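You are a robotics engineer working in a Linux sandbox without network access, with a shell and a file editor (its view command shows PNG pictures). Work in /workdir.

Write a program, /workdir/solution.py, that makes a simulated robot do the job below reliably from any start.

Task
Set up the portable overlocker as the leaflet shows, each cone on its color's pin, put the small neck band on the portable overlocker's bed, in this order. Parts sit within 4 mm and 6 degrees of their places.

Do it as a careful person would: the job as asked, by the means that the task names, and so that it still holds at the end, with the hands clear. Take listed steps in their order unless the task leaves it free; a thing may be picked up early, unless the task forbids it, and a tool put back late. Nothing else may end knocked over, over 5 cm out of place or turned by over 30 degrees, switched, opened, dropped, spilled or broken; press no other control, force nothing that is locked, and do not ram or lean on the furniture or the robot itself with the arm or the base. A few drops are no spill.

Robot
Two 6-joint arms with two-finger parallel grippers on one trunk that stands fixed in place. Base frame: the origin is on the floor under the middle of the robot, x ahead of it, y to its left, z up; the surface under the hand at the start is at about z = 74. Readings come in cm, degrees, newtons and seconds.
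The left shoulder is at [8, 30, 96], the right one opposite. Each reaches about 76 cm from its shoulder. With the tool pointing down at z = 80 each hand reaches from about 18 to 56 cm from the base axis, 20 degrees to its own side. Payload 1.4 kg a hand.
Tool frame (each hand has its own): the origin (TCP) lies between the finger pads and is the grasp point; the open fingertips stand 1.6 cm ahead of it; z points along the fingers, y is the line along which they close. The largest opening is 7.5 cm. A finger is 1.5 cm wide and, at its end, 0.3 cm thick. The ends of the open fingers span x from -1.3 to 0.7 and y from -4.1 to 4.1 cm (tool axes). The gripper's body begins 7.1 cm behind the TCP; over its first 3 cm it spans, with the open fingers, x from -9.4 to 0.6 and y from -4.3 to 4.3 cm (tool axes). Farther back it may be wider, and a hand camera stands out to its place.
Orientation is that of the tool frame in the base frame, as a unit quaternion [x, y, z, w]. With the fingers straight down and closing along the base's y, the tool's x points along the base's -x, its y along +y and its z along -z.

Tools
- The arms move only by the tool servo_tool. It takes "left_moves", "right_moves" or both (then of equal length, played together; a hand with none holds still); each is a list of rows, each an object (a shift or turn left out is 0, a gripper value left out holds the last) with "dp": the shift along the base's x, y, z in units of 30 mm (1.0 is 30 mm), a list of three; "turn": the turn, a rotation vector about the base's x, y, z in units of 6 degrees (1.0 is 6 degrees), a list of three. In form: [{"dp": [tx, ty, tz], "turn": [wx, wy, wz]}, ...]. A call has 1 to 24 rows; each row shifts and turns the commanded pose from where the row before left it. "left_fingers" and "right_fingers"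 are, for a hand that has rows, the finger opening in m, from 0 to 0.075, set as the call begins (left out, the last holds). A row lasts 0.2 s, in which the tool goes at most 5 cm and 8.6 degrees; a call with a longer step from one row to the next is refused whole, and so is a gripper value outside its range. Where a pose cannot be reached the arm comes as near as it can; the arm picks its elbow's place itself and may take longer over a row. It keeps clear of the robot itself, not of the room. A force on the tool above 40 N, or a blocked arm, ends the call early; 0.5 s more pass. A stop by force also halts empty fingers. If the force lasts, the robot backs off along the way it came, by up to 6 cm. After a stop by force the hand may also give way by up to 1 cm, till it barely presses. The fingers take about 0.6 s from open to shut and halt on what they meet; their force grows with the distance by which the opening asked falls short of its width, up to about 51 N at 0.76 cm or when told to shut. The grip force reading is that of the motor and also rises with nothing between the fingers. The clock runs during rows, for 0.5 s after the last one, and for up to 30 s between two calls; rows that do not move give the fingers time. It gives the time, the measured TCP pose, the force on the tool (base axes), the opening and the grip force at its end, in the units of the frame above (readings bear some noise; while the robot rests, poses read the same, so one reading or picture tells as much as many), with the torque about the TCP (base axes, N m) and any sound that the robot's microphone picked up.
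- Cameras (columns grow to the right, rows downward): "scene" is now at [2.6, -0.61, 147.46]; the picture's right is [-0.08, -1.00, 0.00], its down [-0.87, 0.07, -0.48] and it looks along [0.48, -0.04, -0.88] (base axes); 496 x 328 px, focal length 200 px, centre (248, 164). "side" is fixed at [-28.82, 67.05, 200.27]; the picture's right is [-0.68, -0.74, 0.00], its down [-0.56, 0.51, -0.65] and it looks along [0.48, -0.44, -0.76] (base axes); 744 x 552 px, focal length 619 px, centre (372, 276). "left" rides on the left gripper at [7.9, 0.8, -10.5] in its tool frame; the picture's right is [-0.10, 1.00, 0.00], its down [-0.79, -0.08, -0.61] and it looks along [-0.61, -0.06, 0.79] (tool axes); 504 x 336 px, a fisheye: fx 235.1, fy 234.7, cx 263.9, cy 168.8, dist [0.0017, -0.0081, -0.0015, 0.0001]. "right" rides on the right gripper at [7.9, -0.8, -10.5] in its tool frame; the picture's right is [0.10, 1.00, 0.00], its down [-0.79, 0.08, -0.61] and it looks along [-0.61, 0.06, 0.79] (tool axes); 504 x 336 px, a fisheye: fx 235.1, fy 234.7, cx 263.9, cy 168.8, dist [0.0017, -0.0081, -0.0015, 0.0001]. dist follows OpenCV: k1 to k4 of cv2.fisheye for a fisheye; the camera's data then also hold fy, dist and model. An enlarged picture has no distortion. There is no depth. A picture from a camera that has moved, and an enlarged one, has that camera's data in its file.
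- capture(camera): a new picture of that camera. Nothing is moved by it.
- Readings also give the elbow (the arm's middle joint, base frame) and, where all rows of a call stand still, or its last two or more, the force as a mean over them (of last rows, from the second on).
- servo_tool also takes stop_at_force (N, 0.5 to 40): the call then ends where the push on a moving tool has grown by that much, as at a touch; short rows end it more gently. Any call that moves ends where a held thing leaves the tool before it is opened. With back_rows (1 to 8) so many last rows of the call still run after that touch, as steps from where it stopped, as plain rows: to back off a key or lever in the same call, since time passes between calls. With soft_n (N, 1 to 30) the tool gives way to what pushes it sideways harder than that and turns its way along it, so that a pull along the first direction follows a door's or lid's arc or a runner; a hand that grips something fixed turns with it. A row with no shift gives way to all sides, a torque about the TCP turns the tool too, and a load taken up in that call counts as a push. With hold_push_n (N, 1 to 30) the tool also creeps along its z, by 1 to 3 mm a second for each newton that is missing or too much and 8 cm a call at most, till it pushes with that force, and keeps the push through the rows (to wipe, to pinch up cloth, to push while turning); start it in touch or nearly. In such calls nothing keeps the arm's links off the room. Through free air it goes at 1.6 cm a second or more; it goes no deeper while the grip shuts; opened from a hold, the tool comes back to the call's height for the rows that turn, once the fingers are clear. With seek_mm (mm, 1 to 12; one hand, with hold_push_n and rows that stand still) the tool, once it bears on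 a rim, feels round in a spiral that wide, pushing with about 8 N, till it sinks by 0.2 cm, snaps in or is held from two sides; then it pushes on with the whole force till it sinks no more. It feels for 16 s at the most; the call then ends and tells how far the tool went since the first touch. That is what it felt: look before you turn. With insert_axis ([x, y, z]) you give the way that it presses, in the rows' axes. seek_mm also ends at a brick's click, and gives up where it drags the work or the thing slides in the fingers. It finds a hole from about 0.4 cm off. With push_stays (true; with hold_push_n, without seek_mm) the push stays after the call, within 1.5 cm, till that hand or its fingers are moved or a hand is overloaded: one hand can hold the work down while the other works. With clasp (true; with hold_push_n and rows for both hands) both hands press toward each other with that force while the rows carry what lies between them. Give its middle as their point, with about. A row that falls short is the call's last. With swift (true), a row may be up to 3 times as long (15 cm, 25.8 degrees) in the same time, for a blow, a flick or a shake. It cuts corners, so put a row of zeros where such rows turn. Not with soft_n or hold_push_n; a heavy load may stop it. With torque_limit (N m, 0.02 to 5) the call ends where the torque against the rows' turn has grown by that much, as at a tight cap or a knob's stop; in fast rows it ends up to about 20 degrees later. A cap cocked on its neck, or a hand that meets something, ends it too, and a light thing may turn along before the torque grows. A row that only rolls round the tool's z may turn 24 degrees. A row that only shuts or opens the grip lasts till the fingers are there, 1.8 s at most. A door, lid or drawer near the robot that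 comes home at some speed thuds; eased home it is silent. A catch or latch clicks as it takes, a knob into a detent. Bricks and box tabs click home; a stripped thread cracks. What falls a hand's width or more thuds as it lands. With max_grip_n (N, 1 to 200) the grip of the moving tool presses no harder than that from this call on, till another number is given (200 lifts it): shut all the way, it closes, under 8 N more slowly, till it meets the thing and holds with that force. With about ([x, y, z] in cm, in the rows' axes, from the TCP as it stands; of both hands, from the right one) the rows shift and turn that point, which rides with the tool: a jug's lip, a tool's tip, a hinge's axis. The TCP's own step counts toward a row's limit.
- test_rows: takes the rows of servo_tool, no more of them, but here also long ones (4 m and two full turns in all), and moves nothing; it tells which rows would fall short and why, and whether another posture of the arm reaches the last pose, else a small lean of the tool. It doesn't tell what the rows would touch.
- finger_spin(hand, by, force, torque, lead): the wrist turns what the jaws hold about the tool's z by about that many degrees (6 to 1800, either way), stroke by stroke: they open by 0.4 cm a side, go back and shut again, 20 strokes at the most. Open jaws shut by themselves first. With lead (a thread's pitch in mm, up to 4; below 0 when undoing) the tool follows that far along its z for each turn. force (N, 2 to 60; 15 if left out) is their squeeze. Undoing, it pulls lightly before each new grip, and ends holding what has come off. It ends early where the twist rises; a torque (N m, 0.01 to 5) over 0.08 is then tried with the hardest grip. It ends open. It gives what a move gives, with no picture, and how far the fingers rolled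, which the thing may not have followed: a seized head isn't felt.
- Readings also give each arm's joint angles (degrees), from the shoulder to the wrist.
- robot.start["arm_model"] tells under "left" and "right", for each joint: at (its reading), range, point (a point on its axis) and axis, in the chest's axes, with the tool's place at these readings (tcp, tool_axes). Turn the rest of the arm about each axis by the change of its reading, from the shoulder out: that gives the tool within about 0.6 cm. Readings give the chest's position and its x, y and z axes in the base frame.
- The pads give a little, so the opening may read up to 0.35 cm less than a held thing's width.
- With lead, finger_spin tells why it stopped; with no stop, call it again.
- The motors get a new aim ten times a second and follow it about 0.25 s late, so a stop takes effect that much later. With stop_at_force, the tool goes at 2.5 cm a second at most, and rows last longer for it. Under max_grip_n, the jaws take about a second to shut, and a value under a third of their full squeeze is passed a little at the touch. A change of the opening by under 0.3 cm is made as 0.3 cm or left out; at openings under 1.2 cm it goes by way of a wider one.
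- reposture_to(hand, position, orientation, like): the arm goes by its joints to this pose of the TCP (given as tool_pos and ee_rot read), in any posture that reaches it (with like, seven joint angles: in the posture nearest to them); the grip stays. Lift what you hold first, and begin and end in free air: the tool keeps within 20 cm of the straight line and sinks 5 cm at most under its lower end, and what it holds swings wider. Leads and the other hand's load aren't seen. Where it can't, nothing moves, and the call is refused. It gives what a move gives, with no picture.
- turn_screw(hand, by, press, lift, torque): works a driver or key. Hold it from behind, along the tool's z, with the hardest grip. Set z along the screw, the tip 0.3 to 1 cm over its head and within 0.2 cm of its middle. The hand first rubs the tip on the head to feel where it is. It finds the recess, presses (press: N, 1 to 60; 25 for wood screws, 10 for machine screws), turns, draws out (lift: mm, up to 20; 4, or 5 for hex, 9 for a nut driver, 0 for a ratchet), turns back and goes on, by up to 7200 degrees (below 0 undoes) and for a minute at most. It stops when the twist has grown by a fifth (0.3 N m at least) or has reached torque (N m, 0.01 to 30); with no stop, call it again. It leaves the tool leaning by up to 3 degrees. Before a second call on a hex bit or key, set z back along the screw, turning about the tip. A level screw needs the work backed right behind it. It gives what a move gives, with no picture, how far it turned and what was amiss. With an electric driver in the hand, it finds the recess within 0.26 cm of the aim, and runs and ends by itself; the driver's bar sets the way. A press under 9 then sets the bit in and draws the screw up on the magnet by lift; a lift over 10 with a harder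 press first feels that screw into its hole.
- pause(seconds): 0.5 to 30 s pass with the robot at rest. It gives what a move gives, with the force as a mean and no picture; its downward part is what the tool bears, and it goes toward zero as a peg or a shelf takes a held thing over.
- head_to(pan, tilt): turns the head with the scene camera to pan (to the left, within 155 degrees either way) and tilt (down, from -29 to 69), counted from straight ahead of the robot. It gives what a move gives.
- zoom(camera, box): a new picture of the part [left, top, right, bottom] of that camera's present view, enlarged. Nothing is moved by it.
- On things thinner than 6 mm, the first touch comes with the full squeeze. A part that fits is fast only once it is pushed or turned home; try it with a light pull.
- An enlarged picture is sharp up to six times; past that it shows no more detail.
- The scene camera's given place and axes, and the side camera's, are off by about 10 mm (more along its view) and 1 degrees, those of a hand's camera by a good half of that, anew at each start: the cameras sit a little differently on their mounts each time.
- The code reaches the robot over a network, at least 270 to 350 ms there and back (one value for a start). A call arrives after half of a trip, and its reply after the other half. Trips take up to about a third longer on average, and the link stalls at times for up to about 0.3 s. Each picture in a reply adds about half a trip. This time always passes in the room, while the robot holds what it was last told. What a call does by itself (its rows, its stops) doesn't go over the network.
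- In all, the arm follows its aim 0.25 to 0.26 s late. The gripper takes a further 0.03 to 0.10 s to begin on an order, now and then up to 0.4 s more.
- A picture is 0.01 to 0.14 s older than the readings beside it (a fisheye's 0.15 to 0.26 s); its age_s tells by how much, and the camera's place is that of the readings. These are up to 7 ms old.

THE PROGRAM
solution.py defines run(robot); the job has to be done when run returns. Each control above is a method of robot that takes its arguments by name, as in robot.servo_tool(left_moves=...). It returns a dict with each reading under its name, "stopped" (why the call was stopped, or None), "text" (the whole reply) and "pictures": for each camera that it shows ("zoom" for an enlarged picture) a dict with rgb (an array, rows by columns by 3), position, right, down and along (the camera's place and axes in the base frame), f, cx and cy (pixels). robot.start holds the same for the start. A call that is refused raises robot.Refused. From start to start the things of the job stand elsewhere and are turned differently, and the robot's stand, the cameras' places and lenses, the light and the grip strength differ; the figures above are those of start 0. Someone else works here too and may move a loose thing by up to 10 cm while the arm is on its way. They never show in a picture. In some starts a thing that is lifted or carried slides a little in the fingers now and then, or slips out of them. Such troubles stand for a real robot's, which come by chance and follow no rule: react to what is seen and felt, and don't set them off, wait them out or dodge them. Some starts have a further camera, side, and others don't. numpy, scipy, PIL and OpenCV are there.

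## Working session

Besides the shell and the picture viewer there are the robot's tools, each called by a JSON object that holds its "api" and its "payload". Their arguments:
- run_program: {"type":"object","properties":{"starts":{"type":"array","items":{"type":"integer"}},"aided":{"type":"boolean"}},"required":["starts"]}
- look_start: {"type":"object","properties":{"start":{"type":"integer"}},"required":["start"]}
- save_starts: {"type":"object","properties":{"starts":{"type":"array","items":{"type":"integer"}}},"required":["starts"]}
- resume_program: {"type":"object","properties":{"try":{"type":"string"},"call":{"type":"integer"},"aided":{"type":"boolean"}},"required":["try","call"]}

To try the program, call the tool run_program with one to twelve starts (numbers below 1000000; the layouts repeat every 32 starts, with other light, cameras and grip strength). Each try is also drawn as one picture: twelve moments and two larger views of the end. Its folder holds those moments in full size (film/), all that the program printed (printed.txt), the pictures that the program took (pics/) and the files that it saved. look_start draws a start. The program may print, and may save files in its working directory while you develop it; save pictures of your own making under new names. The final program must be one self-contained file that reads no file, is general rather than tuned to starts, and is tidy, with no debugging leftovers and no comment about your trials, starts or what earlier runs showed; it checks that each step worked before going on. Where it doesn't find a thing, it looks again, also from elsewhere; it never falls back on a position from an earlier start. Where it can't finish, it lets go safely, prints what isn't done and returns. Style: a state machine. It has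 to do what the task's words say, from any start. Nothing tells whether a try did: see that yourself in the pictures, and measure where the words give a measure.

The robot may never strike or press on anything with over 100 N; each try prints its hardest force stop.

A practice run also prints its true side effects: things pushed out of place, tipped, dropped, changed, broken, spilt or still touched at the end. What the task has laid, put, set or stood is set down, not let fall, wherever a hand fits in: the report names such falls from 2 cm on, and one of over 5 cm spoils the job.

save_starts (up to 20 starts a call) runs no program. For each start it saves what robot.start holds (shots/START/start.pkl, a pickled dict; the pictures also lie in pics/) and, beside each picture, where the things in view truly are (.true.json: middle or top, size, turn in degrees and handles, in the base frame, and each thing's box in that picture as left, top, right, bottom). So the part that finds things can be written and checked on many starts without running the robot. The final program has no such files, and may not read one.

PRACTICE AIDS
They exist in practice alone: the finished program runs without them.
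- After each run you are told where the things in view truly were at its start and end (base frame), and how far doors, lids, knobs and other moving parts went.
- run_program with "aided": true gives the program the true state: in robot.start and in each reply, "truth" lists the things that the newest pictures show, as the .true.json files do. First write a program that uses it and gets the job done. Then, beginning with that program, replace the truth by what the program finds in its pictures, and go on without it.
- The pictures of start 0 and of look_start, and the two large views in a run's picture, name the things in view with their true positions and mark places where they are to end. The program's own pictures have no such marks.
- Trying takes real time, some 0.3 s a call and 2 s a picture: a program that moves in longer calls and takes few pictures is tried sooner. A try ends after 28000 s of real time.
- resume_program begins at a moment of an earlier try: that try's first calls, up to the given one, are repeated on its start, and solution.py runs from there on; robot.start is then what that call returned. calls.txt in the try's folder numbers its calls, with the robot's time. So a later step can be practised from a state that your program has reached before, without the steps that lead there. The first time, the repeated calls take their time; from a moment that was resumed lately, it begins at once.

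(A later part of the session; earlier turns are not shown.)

```bash
cd /workdir && ls src && wc -l src/*.py && diff -r src tmp/src_069 && echo same; ls runs | tail -15; cat dev/sm
```

```text
a_math.py
b_shapes.py
c_vision.py
d_models.py
e_arm.py
f_parts.py
g_plan.py
h_survey.py
i_robot.py
j_bench.py
k_skills.py
l_job.py
   104 src/a_math.py
   261 src/b_shapes.py
   314 src/c_vision.py
    81 src/d_models.py
   160 src/e_arm.py
   144 src/f_parts.py
   317 src/g_plan.py
   205 src/h_survey.py
   236 src/i_robot.py
   396 src/j_bench.py
   326 src/k_skills.py
   270 src/l_job.py
  2814 total
same
068_start151
068_start152
069_start150
070_start153
070_start154
070_start155
070_start156
070_start157
070_start158
071_start171
071_start173
071_start175
071_start178
071_start180
071_start181
#!/bin/bash
# summary of runs: sm 030
for d in /workdir/runs/$1*/; do echo "## $(basename $d) $(tail -2 $d/printed.txt | tr '\n' ' ' | cut -c1-150)"; grep -E "SETBACK|left the tool|REFUSED|SOUND| via |yield" $d/log.txt | sed 's/  */ /g; s/; the commanded.*//; s/|[0-9]*|[0-9]*\]/]/' | cut -c1-130 | head -${2:-12}; done
```

```bash
cd /workdir && cat src/k_skills.py
```

```text
# --------------------------------------------------------------------------- the skills

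RETRY_SHIFTS = 0.14 * np.array([0 * X, 0 * X, -X, Y, X, -Y, -2.2 * X, 2.2 * X])
Witness = Enum('Witness', 'HEAD HAND')  # who looks on from a second side: the scene camera or the other hand's


class Hands(Bench):
    """What the arms can do with the parts."""

    def find_close(self, part, arm, doubt, search):
        if self.refit(part, [self.hand_look(arm)], doubt, search) < (0.26 if part.kind.soft else 0.42):
            if not part.arm:
                self.doubt_place(part)
            raise Setback('the %s is not where it was' % part.name)

    def approach(self, part, arm, grasp, site):
        """Brings the open hand before the part and finds the part from there; tells if it lies as planned."""
        arm.fingers(grasp.opening, max_grip_n=200)
        self.go(arm, site.tool.shifted(site.way))
        before, tilt = part.pose, 7 if part.kind.round else 1.5
        self.find_close(part, arm, spread(0.3, 2) if part.seen_close else spread((0.6, 0.6, 0.4), (tilt, tilt, 3)), True)
        as_planned = norm(part.middle - before(part.kind.middle)) < 1.2 and norm(before.twist_to(part.pose)[3:]) < 7
        as_planned, part.seen_close = as_planned or part.seen_close, True
        return as_planned

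    def close_in(self, part, arm, hold, way, tight=False):
        """Brings the open hand by sight to its hold, a pose in the part's frame."""
        arm.exit = arm.tool
        if not arm.settle((part.pose @ hold).shifted(0.38 * way)):
            raise Setback('the hand did not get to the %s' % part.name)
        self.find_close(part, arm, spread(0.2, 1.5), False)
        tool = part.pose @ hold
        if part.kind.soft:
            tool = tool.shifted(0.6 * Z)
        elif tight:
            tool = self.straddle(arm, tool)
        if not arm.settle(tool):
            raise Setback('the hand met something at the %s' % part.name)

    @staticmethod
    def straddle(arm, tool):
        """Gets the fingers round a part that only just fits: one goes down first and pushes it under the gap."""
        tip = Pose((0, MAX_OPENING / 2, FINGER_TIP))
        for aside, height, roll in ((0.6, 2.4, 11), (0.6, 0.5, 11), (-0.3, 0.5, 11), (-0.6, 0.5, 0)):
            station = tool @ tip @ Pose(aside * Y, spin(roll * X)) @ tip.inv()
            if arm.glide(station.shifted(height * Z), 0.6, stop_at_force=GUARD)['stopped']:
                raise Setback('the %s hand met something' % arm.name)
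        return tool @ Pose(-0.6 * Y)

    def grip(self, part, arm, grasp, hold):
        """Shuts the fingers on the part, which is then this arm's load; cloth is gathered along the table."""
        if part.kind.soft:
            arm.creep(2.5, 3)
            arm.send([STILL] * 5, 0, hold_push_n=3, insert_axis=[0, 0, -1], max_grip_n=part.kind.squeeze)
            part.pose = (arm.tool @ hold.inv()).shifted(0.5 * Z)
        else:
            arm.fingers(0, max_grip_n=part.kind.squeeze)
        if not grasp.holds(arm.opening):
            arm.fingers(grasp.opening)
            raise Setback('the grasp missed the %s' % part.name)
        centring = (hold.inv()(part.kind.middle) - arm.tool.local(part.middle))[1] * Y
        part.arm, part.grasp, part.grip, part.handled = arm, grasp, (arm.tool.inv() @ part.pose).shifted(centring), True
        part.ride()

    def release(self, part):
        part.arm.fingers(part.grasp.opening)
        part.arm = part.grasp = part.grip = None
        part.examined = False

    def lift(self, part, height):
        arm = part.arm
        stopped = arm.glide(arm.tool.shifted(height * Z), 0.8)['stopped']
        part.ride()
        if stopped:
            self.release(part)
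            raise Setback('the %s did not come up' % part.name)
        arm.exit = None

    def let_go(self, part, arm, way):
        """Opens the hand, if it still holds the part, and draws it back."""
        if part.arm:
            self.release(part)
        arm.exit = arm.tool.shifted(way)
        self.withdraw(arm)

    def withdraw(self, arm):
        """Takes the hand out of close quarters, if it is in any."""
        target, arm.exit = arm.exit, None
        stopped = target and arm.glide(target, 1.2)['stopped']
        if self.load(arm):
            self.load(arm).ride()
        if stopped:
            raise Setback('the %s hand met something as it drew back' % arm.name)

    def see_held(self, part, search=False, from_head=False):
        """Finds with the hand's own camera, and the scene camera if asked, how the part lies in it; cloth is only felt."""
        arm = part.arm
        if arm.opening < SHUT or part.kind.soft and not part.grasp.holds(arm.opening):
            raise Setback('the %s has slipped out' % part.name)
        pictures = [self.hand_look(arm)]
        if part.kind.soft:
            return
        if from_head:
            pictures.append(self.head_look(part.middle))
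        doubt = turned(spread((0.25, 0.08, 0.25), (1.5, 3, 1.5)), arm.tool.R)
        if self.refit(part, pictures, doubt, search, widen=True) < 0.38:
            raise Setback('the %s is not in the hand as it was' % part.name)

    def watcher(self, part, point, all_eyes):
        """A way to find the held part's foot near the point from two sides, with the other hand's camera and the head's.

        The holding hand's own camera joins in if asked, or where the other views do not cross.
        """
        arm, postures, places = self.rig.other(part.arm), [], []
        for _ in range(2):
            joints = self.viewpoint(arm, point + np.outer([0.3, 1.2, 2.2], Z), (14, 34), other_sides(point, places), part)
            if joints is not None:
                p, R = arm.true_poses(Posture(arm.side, joints))
                postures.append(joints)
                places.append(Pose(p[0], R[0])(arm.mount.p))
        if not postures:
            return partial(self.see_held, part, from_head=all_eyes)
        bearings = np.radians([heading(place - point) for place in (*places, self.rig.view.pose.p)])
        all_eyes = all_eyes or np.sin(bearings[:, None] - bearings).max() < 0.45

        def watch():
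            pictures = [self.hand_look(part.arm)] if all_eyes else []
            for joints in sorted(postures, key=lambda posture: travel(posture, arm.joints)):
                if travel(joints, arm.joints) > 1.5:
                    self.travel_to(arm, joints)
                picture = self.hand_look(arm)
                pictures += [picture, arm.close_up(picture, point + 1.5 * Z, 60)]
            pictures += [self.head_look(point + 8 * Z), self.head_look(part.mark)]
            if self.refit(part, pictures, spread((0.45, 0.45, 0.2), 2.5)) < 0.3:
                raise Setback('the %s is not in the hand as it was' % part.name)

        return watch

    @staticmethod
    def tool_for(part, goal, near):
        """The tool pose, close to near in its turn, that puts the held part at the goal."""
        now = near.R @ part.grip.R
        if part.kind.round:
            R = spin_onto(now[:, 2], goal.R[:, 2]) @ now
        else:
            R = max(goal.R @ part.kind.symmetries, key=lambda option: np.trace(option.T @ now))
        return Pose(goal.p, R) @ part.grip.inv()

    def line_up(self, part, goal):
        """Takes the held part to the goal in short steps; as long as the joints keep sliding, they steer it finely."""
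        arm, height = part.arm, part.pose.p[2] - goal.p[2]
        for left in np.linspace(height, 0, int(np.clip(height / 0.28, 1, 4)) + 1)[1:]:
            miss = (part.pose.p - goal.p) * (X + Y)
            target = goal.shifted(left * Z + unit(miss) * min(0.4 * norm(miss), 0.08))
            tool = self.tool_for(part, target, arm.tool)
            if norm(arm.tool.twist_to(tool)[3:]) > 15:
                raise Setback('the %s has turned in the hand' % part.name)
            stopped = arm.glide(tool, stop_at_force=GUARD)['stopped']
            part.ride()
            if stopped or norm(part.pose.p - target.p) > 1.5:
                raise Setback('the %s did not get over its place' % part.name)

    def lower(self, part, goal, push, least):
        """Lowers the held part till it rests or is at the least height over the goal; tells its height."""
        arm = part.arm
        arm.exit = arm.exit or arm.tool
        arm.creep(part.pose.p[2] - goal.p[2] - least, push)
        part.ride()
        return part.pose.p[2] - goal.p[2]

    def put_down(self, part, goal):
        """Lowers the held part onto a level top."""
        self.line_up(part, goal.shifted(2 * Z))
        if self.lower(part, goal, 3, -2.5) > 1.7:
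            raise Setback('the %s meets something on its way down' % part.name)

    def insert(self, part, step, goal):
        """Lines the held part up over its guide and lowers it to its seat; where it meets the rim, it tries again."""
        arm, mouth = part.arm, goal.shifted(step.mouth * Z)
        look = partial(self.see_held, part, from_head=step.witness is Witness.HEAD)
        sight_line = upright(0 * Z, heading(part.pose.p - arm.tool(arm.mount.p)))
        for attempt, shift in enumerate(sight_line(RETRY_SHIFTS)):
            if step.witness is Witness.HAND and attempt in (0, 1, 4):
                look = self.watcher(part, mouth.p, attempt > 0)
            if attempt or step.witness:
                look()
            for _ in range(3):
                self.line_up(part, mouth.shifted(shift + 1.2 * Z))
                look()
                if norm((part.pose.p - mouth.p - shift)[:2]) < 0.4 and (goal.inv() @ part.pose).tilt < 2.5:
                    break
            if step.corner is None or goal.tilt > 10 or not self.corner_in(part, mouth.shifted(shift), step.corner, look):
                self.line_up(part, mouth.shifted(shift + 0.3 * Z))
            height = self.lower(part, goal, 3, step.mouth - 2)
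            for push in (6, 11):
                if step.drop + 0.3 < height < step.mouth - 0.9:
                    height = self.lower(part, goal, push, -0.6)
            if height < max(step.drop + 0.42, min(step.mouth - 1.5, 1.8)):
                return
            self.lift(part, step.drop + step.rise - height)
        raise Setback('the %s does not go in' % part.name)

    def corner_in(self, part, mouth, corner, look):
        """Dips a corner of the held part into its tray, draws it against the walls and levels the part, if there is room."""
        arm, side = part.arm, np.sign(corner)
        tipped = Pose(corner, spin(np.cross(Z, side * [5, 11, 0]))) @ Pose(-corner)
        over, inside = Pose(Z - 0.3 * side) @ tipped, Pose(0.4 * side - 0.8 * Z)
        stations = [mouth @ pose for pose in (over, over.shifted(-1.8 * Z), inside @ tipped, inside)]
        tools = [self.tool_for(part, station, arm.tool) for station in stations]
        joints, room = arm.joints_to(np.array([tool.p for tool in tools]), np.array([tool.R for tool in tools]))
        if room.min() < 1 or arm.clearance(joints, arm.opening, self.obstacles(arm, part)).min() < 0:
            return False
        arm.exit = arm.tool
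        for station in stations:
            if arm.glide(self.tool_for(part, station, arm.tool), 0.3, stop_at_force=GUARD)['stopped']:
                raise Setback('the %s is caught on its way in' % part.name)
            part.ride()
            if station is stations[0]:
                look()
        return True

    def drop_in(self, part, goal):
        """Opens the hand over the seat; a part that stays up on its guide is gripped again before it can topple."""
        arm, grasp = part.arm, part.grasp
        self.release(part)
        part.pose = Pose((part.pose.p + goal.p) / 2, part.pose.R)
        quality = self.refit(part, [self.hand_look(arm), self.head_look(part.middle)], spread((0.3, 0.3, 0.7), (3, 3, 1)))
        if quality > 0.5 and part.pose.p[2] > goal.p[2] + 0.8:
            self.grip(part, arm, grasp, part.pose.inv() @ arm.tool)
            raise Setback('the %s has not dropped into its seat' % part.name)

    def tip_in(self, part, goal):
        """Lets a part that leans on its end down along the opening finger, and draws it against that end of its seat."""
        arm = part.arm
        self.release(part)
        part.pose = goal
        arm.glide(arm.tool.shifted(1.5 * unit((arm.tool.p - goal.p) * (X + Y))), 0.3)

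    def see_lean(self, part, foot, witness):
        """How far a part leans within the play that its foot has, as its lower end and its bar's ends show; 0 if unclear."""
        pictures = [self.hand_look(witness)] + [self.head_look(part.pose(part.kind.mark + end * X)) for end in (-10, 10)]
        part.pose = Pose(foot, part.pose.R)
        quality = self.refit(part, pictures, spread(0.08, 2), pivot=foot)
        return part.pose.tilt if quality > 0.55 and part.pose.tilt < 4.5 else 0

    @staticmethod
    def right_up(part, foot):
        """Swings the held part about its foot till it should be plumb."""
        righting = spin(1.1 * spin_of(spin_onto(part.pose.R[:, 2], Z)))
        part.arm.glide(Pose(foot, righting) @ Pose(-foot) @ part.arm.tool, 0.15, stop_at_force=GUARD / 2)
        part.ride()

    def stand_plumb(self, part, foot):
        """Lets go of a tall part with play in its seat so that it stays plumb; one that sinks aside is gripped again."""
        arm, witness, grasp, hold = part.arm, self.rig.other(part.arm), part.grasp, None
        for _ in range(10):
            if hold:
                arm.glide(part.pose @ hold, 0.3, stop_at_force=GUARD / 2)
                self.grip(part, arm, grasp, hold)
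            for _ in range(4):
                if self.see_lean(part, foot, witness) < 0.35:
                    break
                self.right_up(part, foot)
            hold = part.grip.inv()
            self.release(part)
            self.rig.call('pause', seconds=2.0)
            if self.see_lean(part, foot, witness) < 0.7:
                return

    def bare_share(self, part):
        """How much of the held part's grey peg the scene camera shows where its stand would cover it."""
        picture = self.head_look(part.pose.p)
        across = unit(np.cross(part.pose.p - picture.pose.p, Z))
        points = part.pose.p + np.outer(np.linspace(0.8, 2.2, 8), Z) + np.linspace(-1.2, 1.2, 9)[:, None, None] * across
        tint = Picture.sample(picture.image, picture.project(points)) / self.rig.view.white
        return (np.ptp(tint, axis=2) < 0.3 * tint.max(2)).mean(1).max()

    def draw_out(self, part, way):
        """Rights a part in its stand and rocks it up out of that; a stand that clings to it is put down again."""
        arm, rocking = part.arm, np.diff(2.7 * np.sin(np.arange(MAX_ROWS + 1) * np.pi / 3))
        self.right_up(part, part.pose.p)
        start = part.pose
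        if start.p[2] < TABLE_TOP + 2:
            self.block = Body(part.kind.stand, start)
        for _ in range(3):
            rows = [row_of(np.r_[0.085 * Z, turn * start.R[:, 1]]) for turn in rocking]
            arm.send(rows, about=(part.pose.p - arm.tool.p).tolist())
            part.ride()
            self.lift(part, start.p[2] + part.kind.lift - part.pose.p[2])
            if self.bare_share(part) > 0.35:
                return
            if self.lower(part, start, 3, -0.5) > 2.5:
                self.lift(part, 2.5)
                return
        self.let_go(part, arm, way)
        raise Setback('the %s sticks in its stand' % part.name)

    def check_seat(self, part, arm, goal):
        """Whether the part is seen to sit at the goal; in doubt it is looked at again from elsewhere."""
        picture, seen = self.hand_look(arm), False
        for width in (1, 2, 4):
            if picture:
                doubt = width ** 2 * spread((0.25, 0.25, 0.4), 2)
                seen = self.refit(part, [picture, self.head_look(part.mark)], doubt) > 0.52
            if seen and part.sits_at(goal):
                return True
            picture = width < 4 and self.look_at(part.pose(part.kind.skin[:12]), (20, 36), without=part)
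        if not seen:
            for arm in self.rig.arms:
                self.park(arm)
            part.lose()
        return False

    def check_cloth(self, part, arm):
        """Whether the cloth lies on the bed, where it makes a patch of its size that is darker than the white top."""
        self.park(arm)
        x, y = np.meshgrid(np.arange(-15.5, -4.4, 0.25), np.arange(-26, -7.9, 0.25))
        points = self.machine.pose(np.dstack([x, y, 0 * x + BED_TOP + 0.2]))
        picture = self.head_look(points.mean((0, 1)))
        shade = Picture.sample(picture.value, picture.project(points))
        area = (shade < 0.86 * np.percentile(shade, 90)).sum() * 0.25 ** 2
        if area < 0.68 * np.prod(np.ptp(part.kind.skin, axis=0)[:2]):
            part.lose()
        return part.pose is not None
```

```bash
cd /workdir && cat src/l_job.py
```

```text
# --------------------------------------------------------------------------- the job

class Step:
    """A part of this kind goes to its seat, a pose in the machine's frame.

    It meets its guide mouth above the seat, and is let go at most drop above the seat.
    A witness helps where the hand's own camera cannot tell well enough where the part is.
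    With a corner it goes in with that one first.
    Where no hand can bring it in level, it may go in at one of its leans, which are poses in the seat's frame.
    """

    def __init__(self, name, kind, seat, mouth, drop=0.0, witness=None, corner=None, leans=()):
        self.name, self.kind, self.seat, self.corner = name, kind, seat, corner
        self.mouth, self.drop, self.witness, self.leans = mouth, drop, witness, [Pose(), *leans]
        self.rise = mouth - drop + 1.8  # so far over where it is let go, the part is clear of its guide
        self.part, self.setbacks = None, 0


def leaflet():
    """The stages of the job in their order; within a stage the order is free."""
    holder, far_corner = holder_kind(), np.array([5.2, -1.95, 0])
    on_end = [Pose(4.2 * end * X, spin(40 * end * Y)) @ Pose(-5.2 * end * X) for end in (1, -1)]
    return [
        [Step('bed extension', extension_kind(), upright((-13.1, -17, BASE_TOP), 90), 1.4, 1.4, Witness.HEAD)],
        [Step('trim catcher', catcher_kind(), Pose((9.74, -29.74, 1.2)), 1.05, 0.0, Witness.HEAD, far_corner, on_end)],
        [Step('cone holder', holder, Pose((x, 0, PLATE_TOP)), 7.5) for x in PINS.values()],
        [Step(colour + ' cone', cone_kind(colour), Pose((x, 0, 3.9)), 7.1) for colour, x in PINS.items()],
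        [Step('thread tree', tree_kind(), Pose((0, 0, PLATE_TOP)), 3.2, witness=Witness.HAND)],
        [Step('neck band', band_kind(), upright((-10.6, -17, BED_TOP), 90), 3.0)]]


State = Enum('State', 'START SURVEY CALIBRATE EXAMINE PLAN SEARCH APPROACH GRASP CARRY SEAT SET_DOWN HAND_OVER '
                      'CHECK RECOVER PUT_AWAY GIVE_UP END')
SETBACKS_A_STEP = 10
UNREADABLE = (ValueError, IndexError, cv2.error)  # what a picture that shows nothing of use may raise


class Job:
    """The state machine; each state has a method that does its work and returns the next state."""

    def __init__(self, robot):
        self.robot, self.stages = robot, leaflet()
        self.steps = [step for stage in self.stages for step in stage]
        self.hands = Hands(robot, [Part(step.name, step.kind) for step in self.steps])
        self.arms = self.hands.rig.arms
        self.step, self.part, self.leg, self.hold, self.lean = self.steps[0], None, None, None, Pose()
        self.setbacks_in_hand = 0

    def run(self):
        state = State.START
        while state is not State.END:
            try:
                state = getattr(self, state.name.lower())()
            except (Setback, self.robot.Refused, *UNREADABLE) as trouble:
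                print('setback:', trouble)
                self.step.setbacks += 1
                state = State.RECOVER if self.step.setbacks < SETBACKS_A_STEP + 5 else State.END
        undone = [step.name for step in self.steps if not step.part]
        print('not done: ' + ', '.join(undone) if undone else 'all done')

    @property
    def goal(self):
        return self.hands.machine.pose @ self.step.seat

    @property
    def held(self):
        return next((part for part in self.hands.parts if part.arm), None)

    def start(self):
        for arm in self.arms:
            self.hands.unfold(arm)
        return State.SURVEY

    def survey(self):
        if self.hands.table is None:
            pan, tilt = HEAD_POSES[self.step.setbacks % len(HEAD_POSES)]
            self.hands.rig.call('head_to', pan=pan, tilt=tilt)
        for arm in self.arms:
            self.hands.park(arm)
        self.hands.survey(self.step.part is not None)
        if all(step.part for step in self.steps):
            return State.END
        return State.PLAN if all(arm.calibrated for arm in self.arms) else State.CALIBRATE

    def calibrate(self):
        for arm in self.arms[::-1]:
            if not arm.calibrated:
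                self.hands.calibrate(arm)
                self.hands.park(arm)
        return State.PLAN

    def plan(self):
        """Chooses the next step of the present stage, a part for it, and the first leg of its way."""
        hands = self.hands
        if self.step.setbacks > SETBACKS_A_STEP + 1 and not self.step.part:
            raise Setback('the %s has taken too many attempts' % self.step.name)
        for self.part in hands.parts:
            if self.part.pose and self.part.ambiguous and not self.held:
                return State.EXAMINE
        steps = next(todo for stage in self.stages for todo in [[step for step in stage if not step.part]] if todo)
        busy = [self.held] if self.held else [part for part in hands.parts if part.seen_close and part.pose and not part.seat]
        for self.lean, hands.heaps_yield, self.step in product(steps[0].leans, (False, True), steps):
            parts = [part for part in busy or hands.parts if part.kind is self.step.kind and part.pose and not part.seat]
            for self.part in sorted(parts, key=lambda part: -part.pose.p[0]):
                self.leg = self.planner().plan(hands.table_stops(self.part), hands.air_stops(self.part))
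                if self.leg:
                    return State.CARRY if self.part.arm else State.APPROACH
        for self.step, self.part in product(steps, hands.parts):
            if self.part.kind is self.step.kind and not self.part.pose and not busy:
                return State.SEARCH
        self.step = steps[0]
        for part in hands.parts:
            if part.kind is self.step.kind and part.pose and not (part.seat or part.arm) and part.score < SURE:
                hands.doubt_place(part)
        raise Setback('no way to bring the %s to its place' % self.step.name)

    def planner(self):
        part, step = self.part, self.step
        held = part.arm and Hold(part.arm, part.grasp.at(part.grip.inv()), None, 0.0)
        return Planner(self.arms, part.kind, part.pose, self.goal.shifted(step.drop * Z) @ self.lean, step.rise,
                       self.hands.scenery(part), held)

    def search(self):
        if not self.hands.search(self.part):
            self.step.setbacks += 3
            raise Setback('the %s is nowhere to be seen' % self.part.name)
        return State.PLAN

    def examine(self):
        self.hands.examine(self.part)
        return State.SURVEY

    def approach(self):
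        hands, part, leg = self.hands, self.part, self.leg
        hands.park(hands.rig.other(leg.arm))
        self.hold = part.pose.inv() @ leg.pick.tool
        as_planned = hands.approach(part, leg.arm, leg.grasp, leg.pick)
        return State.CHECK if part.sits_at(self.goal) else State.GRASP if as_planned else State.PLAN

    def grasp(self):
        hands, part, leg = self.hands, self.part, self.leg
        hands.close_in(part, leg.arm, self.hold, leg.pick.way, leg.grasp.opening < leg.grasp.width + 0.5)
        hands.grip(part, leg.arm, leg.grasp, self.hold)
        self.setbacks_in_hand = 0
        if part.kind.stand and part.pose.tilt < 10:
            hands.draw_out(part, leg.pick.way)
        else:
            hands.lift(part, part.kind.lift)
        hands.see_held(part, search=True)
        return State.CARRY

    def carry(self):
        hands, part, leg = self.hands, self.part, self.leg
        hands.park(hands.rig.other(leg.arm))
        rise = self.step.rise if leg.final else 0 if leg.taker else part.kind.lift
        hands.bring(part, hands.tool_for(part, leg.target.shifted(rise * Z), leg.place.tool))
        hands.see_held(part, search=True)
        if leg.final:
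            return State.SEAT
        self.step.setbacks += 1
        return State.HAND_OVER if leg.taker else State.SET_DOWN

    def seat(self):
        hands, part = self.hands, self.part
        if part.kind.soft:
            hands.put_down(part, self.goal)
        else:
            hands.insert(part, self.step, self.goal @ self.lean)
        if self.step.drop:
            hands.drop_in(part, self.goal)
        elif self.lean.tilt > 10:
            hands.tip_in(part, self.goal)
        elif part.kind.stand:
            hands.stand_plumb(part, self.goal.p)
        hands.let_go(part, self.leg.arm, self.leg.place.way)
        return State.CHECK

    def check(self):
        """Looks whether the part is in its place; one that is not will be taken anew."""
        hands, part = self.hands, self.part
        part.seen_close, part.score = False, 0.0
        if not (hands.check_cloth(part, self.leg.arm) if part.kind.soft else hands.check_seat(part, self.leg.arm, self.goal)):
            raise Setback('the %s is not in its place' % part.name)
        self.step.part, part.seat, part.pose = part, self.step.seat, self.goal
        for arm in self.arms:
            arm.disfavour = 0.0
        return State.SURVEY

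    def set_down(self):
        self.hands.put_down(self.part, self.leg.target)
        self.hands.let_go(self.part, self.leg.arm, self.leg.place.way)
        self.part.pose = self.part.kind.settled(self.part.pose)
        if not self.part.kind.boxy:
            self.part.lose()
        return State.SURVEY

    def hand_over(self):
        hands, part, giver, taker = self.hands, self.part, self.leg.arm, self.leg.taker
        hold, opening = self.leg.target.inv() @ taker.site.tool, part.grasp.opening
        if not part.kind.round and (part.pose.R.T @ self.leg.target.R)[0, 0] < 0:
            hold = Pose(R=spin(180 * Z)) @ hold
        part.seen_close = False
        hands.approach(part, taker.arm, taker.grasp, taker.site)
        hands.close_in(part, taker.arm, hold, taker.site.way)
        hands.grip(part, taker.arm, taker.grasp, hold)
        giver.fingers(opening)
        giver.exit, taker.arm.exit = giver.tool.shifted(self.leg.place.way), None
        hands.withdraw(giver)
        hands.see_held(part, search=True)
        hands.park(giver)
        return State.PLAN

    def recover(self):
        """Takes stock after a setback: a part that fell is lost, and one that keeps making trouble is put away."""
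        if self.held:
            self.hands.rig.call('pause', seconds=1.0)
            if self.held.arm.opening < SHUT:
                self.held.lose()
        for arm in sorted(self.arms, key=lambda arm: self.hands.load(arm) is not None):
            self.hands.withdraw(arm)
        if self.leg:
            self.leg.grasp.cost += 0.3
            self.leg.arm.disfavour += 0.15
        self.setbacks_in_hand += 1
        spent = self.step.setbacks >= SETBACKS_A_STEP
        if self.held and (spent or self.setbacks_in_hand > 1) and self.step.setbacks < SETBACKS_A_STEP + 2:
            return State.PUT_AWAY
        if spent or not self.held:
            return State.GIVE_UP if spent else State.SURVEY
        self.hands.see_held(self.held, search=True)
        return State.PLAN

    def put_away(self):
        """Sets the held part down on the table, or back into its stand, so that it can be taken anew."""
        hands, part = self.hands, self.held
        self.part = part
        hands.park(hands.rig.other(part.arm))
        in_stand = [hands.block.pose] if part.kind.stand else []
        for stop in in_stand + sorted(hands.table_stops(part), key=lambda stop: stop.tilt // 10):
            planner = self.planner()
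            site = best_site(part.arm, part.kind, planner.held.grasp, stop, part.kind.lift,
                             [body for body in planner.obstacles if body is not hands.block or stop not in in_stand], True)
            if site:
                hands.go(part.arm, site.tool.shifted(part.kind.lift * Z))
                if stop in in_stand:
                    hands.insert(part, self.step, stop)
                else:
                    hands.put_down(part, stop)
                arm = part.arm
                hands.let_go(part, arm, site.way)
                hands.park(arm)
                part.lose()
                return State.RECOVER
        raise Setback('no place to put the %s down' % part.name)

    def give_up(self):
        """Lowers what is still held till it rests, lets go, and takes the arms away."""
        part = self.held
        if part:
            part.arm.creep(min(part.pose(part.kind.skin)[:, 2]) - TABLE_TOP, 2)
            self.hands.let_go(part, part.arm, APPROACH * unit(Z - part.arm.tool.R[:, 2]))
        for arm in self.arms:
            self.hands.park(arm)
        return State.END


def run(robot):
    Job(robot).run()
```

```bash
cd /workdir && dev/sm 071; dev/sm 070; grep -n -B14 -A6 "SETBACK" runs/071_start171/log.txt | cut -c1-220 | head -70
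```

```text
## 071_start171 all done real 838s, cpu 115s, 603 calls, 420 MB 
[94] == PLAN trim catcher 2.1 right w0.25 [ 59.23 -38.86 74.37] 0.3(t20 h13) 0.3(t20 h-30) via [ 41.11 -51.97 74. ] 150/0 
[350] !! SETBACK the green cone is not in the hand as it was
[354] !! SETBACK the green cone is not in the hand as it was
[480] == PLAN thread tree 3.1 right w1.4 [ 60.4 -45.39 74.83] 0.2(t50 h12) 0.2(t50 h30) via [27. -8. 82.8] 30/0 air 
## 071_start173 all done real 803s, cpu 101s, 570 calls, 423 MB 
[428] == PLAN thread tree 2.6 right w1.4 [ 50.87 -42.85 74.64] 0.2(t40 h5) 0.6(t40 h30) via [ 34. -20. 82.8] 30/0 air 
## 071_start175 all done real 765s, cpu 98s, 558 calls, 417 MB 
[110] == PLAN trim catcher 2.1 right w0.25 [ 58.96 -29. 73.52] 0.3(t21 h-8) 0.3(t20 h-30) via [ 35. -45.44 74. ] 150/0 
[115] == PLAN trim catcher 2.1 right w0.25 [ 58.13 -28.74 74.85] 0.3(t20 h-9) 0.3(t20 h-30) via [ 35. -45.44 74. ] 150/0 
## 071_start178 all done real 809s, cpu 100s, 603 calls, 420 MB 
[111] == PLAN trim catcher 2.1 right w0.25 [ 57.7 -39.29 74.37] 0.3(t20 h-1) 0.3(t20 h-30) via [ 34.73 -49.68 74. ] 150/0 
## 071_start180 all done real 813s, cpu 98s, 600 calls, 424 MB 
## 071_start181 all done real 742s, cpu 94s, 556 calls, 424 MB 
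[101] == PLAN trim catcher 2.1 right w0.25 [ 55.55 -39.13 74.3 ] 0.3(t20 h-3) 0.3(t20 h-30) via [ 35.39 -56.33 74. ] 150/0 
## 070_start153 all done real 922s, cpu 116s, 748 calls, 419 MB 
[106] == PLAN trim catcher 2.1 right w0.25 [ 55.2 -38.46 74.32] 0.3(t20 h-5) 0.3(t20 h-30) via [ 34.53 -54.95 74. ] 150/0 
[420] == PLAN yellow cone 5.3 left w5.3 [62.78 19.32 77.35] 0.2(t36 h-17) 0.5(t35 h-60) via [32.72 44.92 76.98] 30/96 
[466] STOPPED stopped in row 3 (left hand): the held thing left the tool
[466] MISS joints [ -8.28 49.92 89.24 68.45 -34.03 46.78] path [[-8, 56, 89, 64, -34, 47], [-8, 53, 89, 66, -34, 47], [-8, 50, 89,
[466] !! SETBACK the left arm did not arrive
[494] STOPPED stopped in row 1 (left hand): the held thing left the tool
[494] MISS joints [ -5.09 47.38 95.31 58.27 -29.74 54.39] path [[-5, 47, 95, 58, -30, 54], [-5, 45, 95, 61, -30, 54], [-5, 42, 94,
[494] !! SETBACK the left arm did not arrive
## 070_start154 all done real 672s, cpu 88s, 586 calls, 420 MB 
[92] == PLAN trim catcher 2.1 right w0.25 [ 57.9 -41.13 74.38] 0.3(t20 h-5) 0.3(t20 h-30) via [ 35.32 -56.25 74. ] 150/0 
## 070_start155 all done real 846s, cpu 115s, 718 calls, 417 MB 
[106] == PLAN trim catcher 2.1 right w0.25 [ 58.37 -40.78 74.4 ] 0.3(t20 h3) 0.3(t20 h-30) via [ 35.33 -49.89 74. ] 150/0 
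[377] STOPPED stopped in row 4 (left hand): the held thing left the tool
[377] MISS joints [-10.45 46.42 56.64 39.35 10.94 16.57] path [[-10, 60, 50, 34, 11, 17], [-10, 47, 57, 39, 11, 17], [-10, 36, 54,
[377] !! SETBACK the left arm did not arrive
[404] !! SETBACK the green cone is not in the hand as it was
[408] !! SETBACK the green cone is not in the hand as it was
[548] == PLAN thread tree 3.3 right w1.4 [ 58.45 -47.53 74.69] 0.2(t50 h3) 0.3(t50 h30) via [27. 4. 82.8] 30/0 air 
## 070_start156 all done real 807s, cpu 123s, 632 calls, 443 MB 
[380] == PLAN yellow cone 5.6 left w4.95 [55.1 36. 77.27] 0.2(t25 h-7) 0.4(t24 h120) via [30.25 50.56 76.98] -150/96 
[452] == PLAN thread tree 4.0 right w1.4 [ 48.8 -34.98 74.63] 0.2(t40 h-0) 1.1(t40 h0) via [ 34. -20. 82.8] 0/0 air 
## 070_start157 all done real 596s, cpu 79s, 523 calls, 424 MB 
## 070_start158 all done real 678s, cpu 108s, 540 calls, 423 MB 
[97] == PLAN trim catcher 2.0 right w0.25 [ 52.76 -34.91 73.9 ] 0.3(t11 h-0) 0.3(t10 h-60) via [ 29.34 -48.07 74. ] 120/0 
[423] == PLAN thread tree 2.9 right w1.4 [ 52.36 -41.42 74.73] 0.2(t50 h1) 0.2(t50 h0) via [ 34. -20. 82.8] 0/0 air 
164-[322|583|423] == CHECK blue cone
165-[324|583|426] refit blue cone q0.87 at [12.42 -0.04  3.87] t0.1 y1.4 d0.31/0.9 err [ 0.03 -0.03  0.02] true tilt 0 yaw 91.0
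166-[332|589|434] survey M [47.97  8.97 74.  ] 1.2 lost [] heaps 3
167-[332|589|434] == PLAN green cone 0.4 left w4.5 [65.81 28.69 74.12] 0.2(t40 h15) 0.2(t40 h-29) final  
168-[332|589|434] == APPROACH green cone
169-[335|600|438] refit green cone q0.74 at [18.38 19.36 -0.11] t0.9 y5.0 d0.26/0.8 err [ 0.07 -0.03 -0.06] true tilt 0 yaw 22.0
170-[335|600|438] == GRASP green cone
171-[341|608|442] learn left q0.00 n0 
172-[341|608|442] refit green cone q0.61 at [18.39 19.47 -0.08] t1.3 y5.0 d0.12/0.4 err [ 0.12  0.1  -0.03] true tilt 0 yaw 22.0
173-[344|615|445] grip 4.56 of 4.5
174-[348|618|448] learn left q0.00 n0 
175-[348|618|449] refit green cone q0.64 at [18.14 19.36  2.38] t2.2 y4.8 d0.08/0.3 err [ 0.26 -0.02  0.02] true tilt 1 yaw 22.0
176-[348|618|449] == CARRY green cone
177-[350|625|453] refit green cone q0.36 at [ 5.05  0.08 13.28] t0.4 y-38.2 d0.12/0.3 err [ 0.08  0.01 -0.07] true tilt 1 yaw -21.0
178:[350|625|453] !! SETBACK the green cone is not in the hand as it was
179-[350|625|453] == RECOVER green cone
180-[352|628|456] refit green cone q0.39 at [ 5.    0.11 13.27] t0.6 y-38.1 d0.04/0.1 err [ 0.05  0.03 -0.08] true tilt 1 yaw -21.0
181-[352|628|456] == PLAN green cone 0.2 left w4.5 [52.97  9.18 87.27] None 0.2(t40 h-29) final  
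182-[352|628|456] == CARRY green cone
183-[354|630|458] refit green cone q0.38 at [ 5.22  0.12 12.72] t0.4 y-38.9 d0.02/0.2 err [ 0.04  0.   -0.03] true tilt 1 yaw -22.0
184:[354|630|458] !! SETBACK the green cone is not in the hand as it was
185-[354|630|458] == RECOVER green cone
186-[355|632|459] == PUT_AWAY green cone
187-[362|656|473] lower F3 from [-0.12 -0.01  1.95] h -0.13 [1.5  0.34] [-0. -0.  3.]
188-[365|664|476] == RECOVER green cone
189-[372|664|481] survey M [47.97  8.97 74.  ] 1.2 lost [] heaps 3
190-[372|664|483] == PLAN green cone 0.8 left w4.5 [35.89 39.65 74.36] 0.2(t29 h19) 0.2(t30 h-29) final  
```

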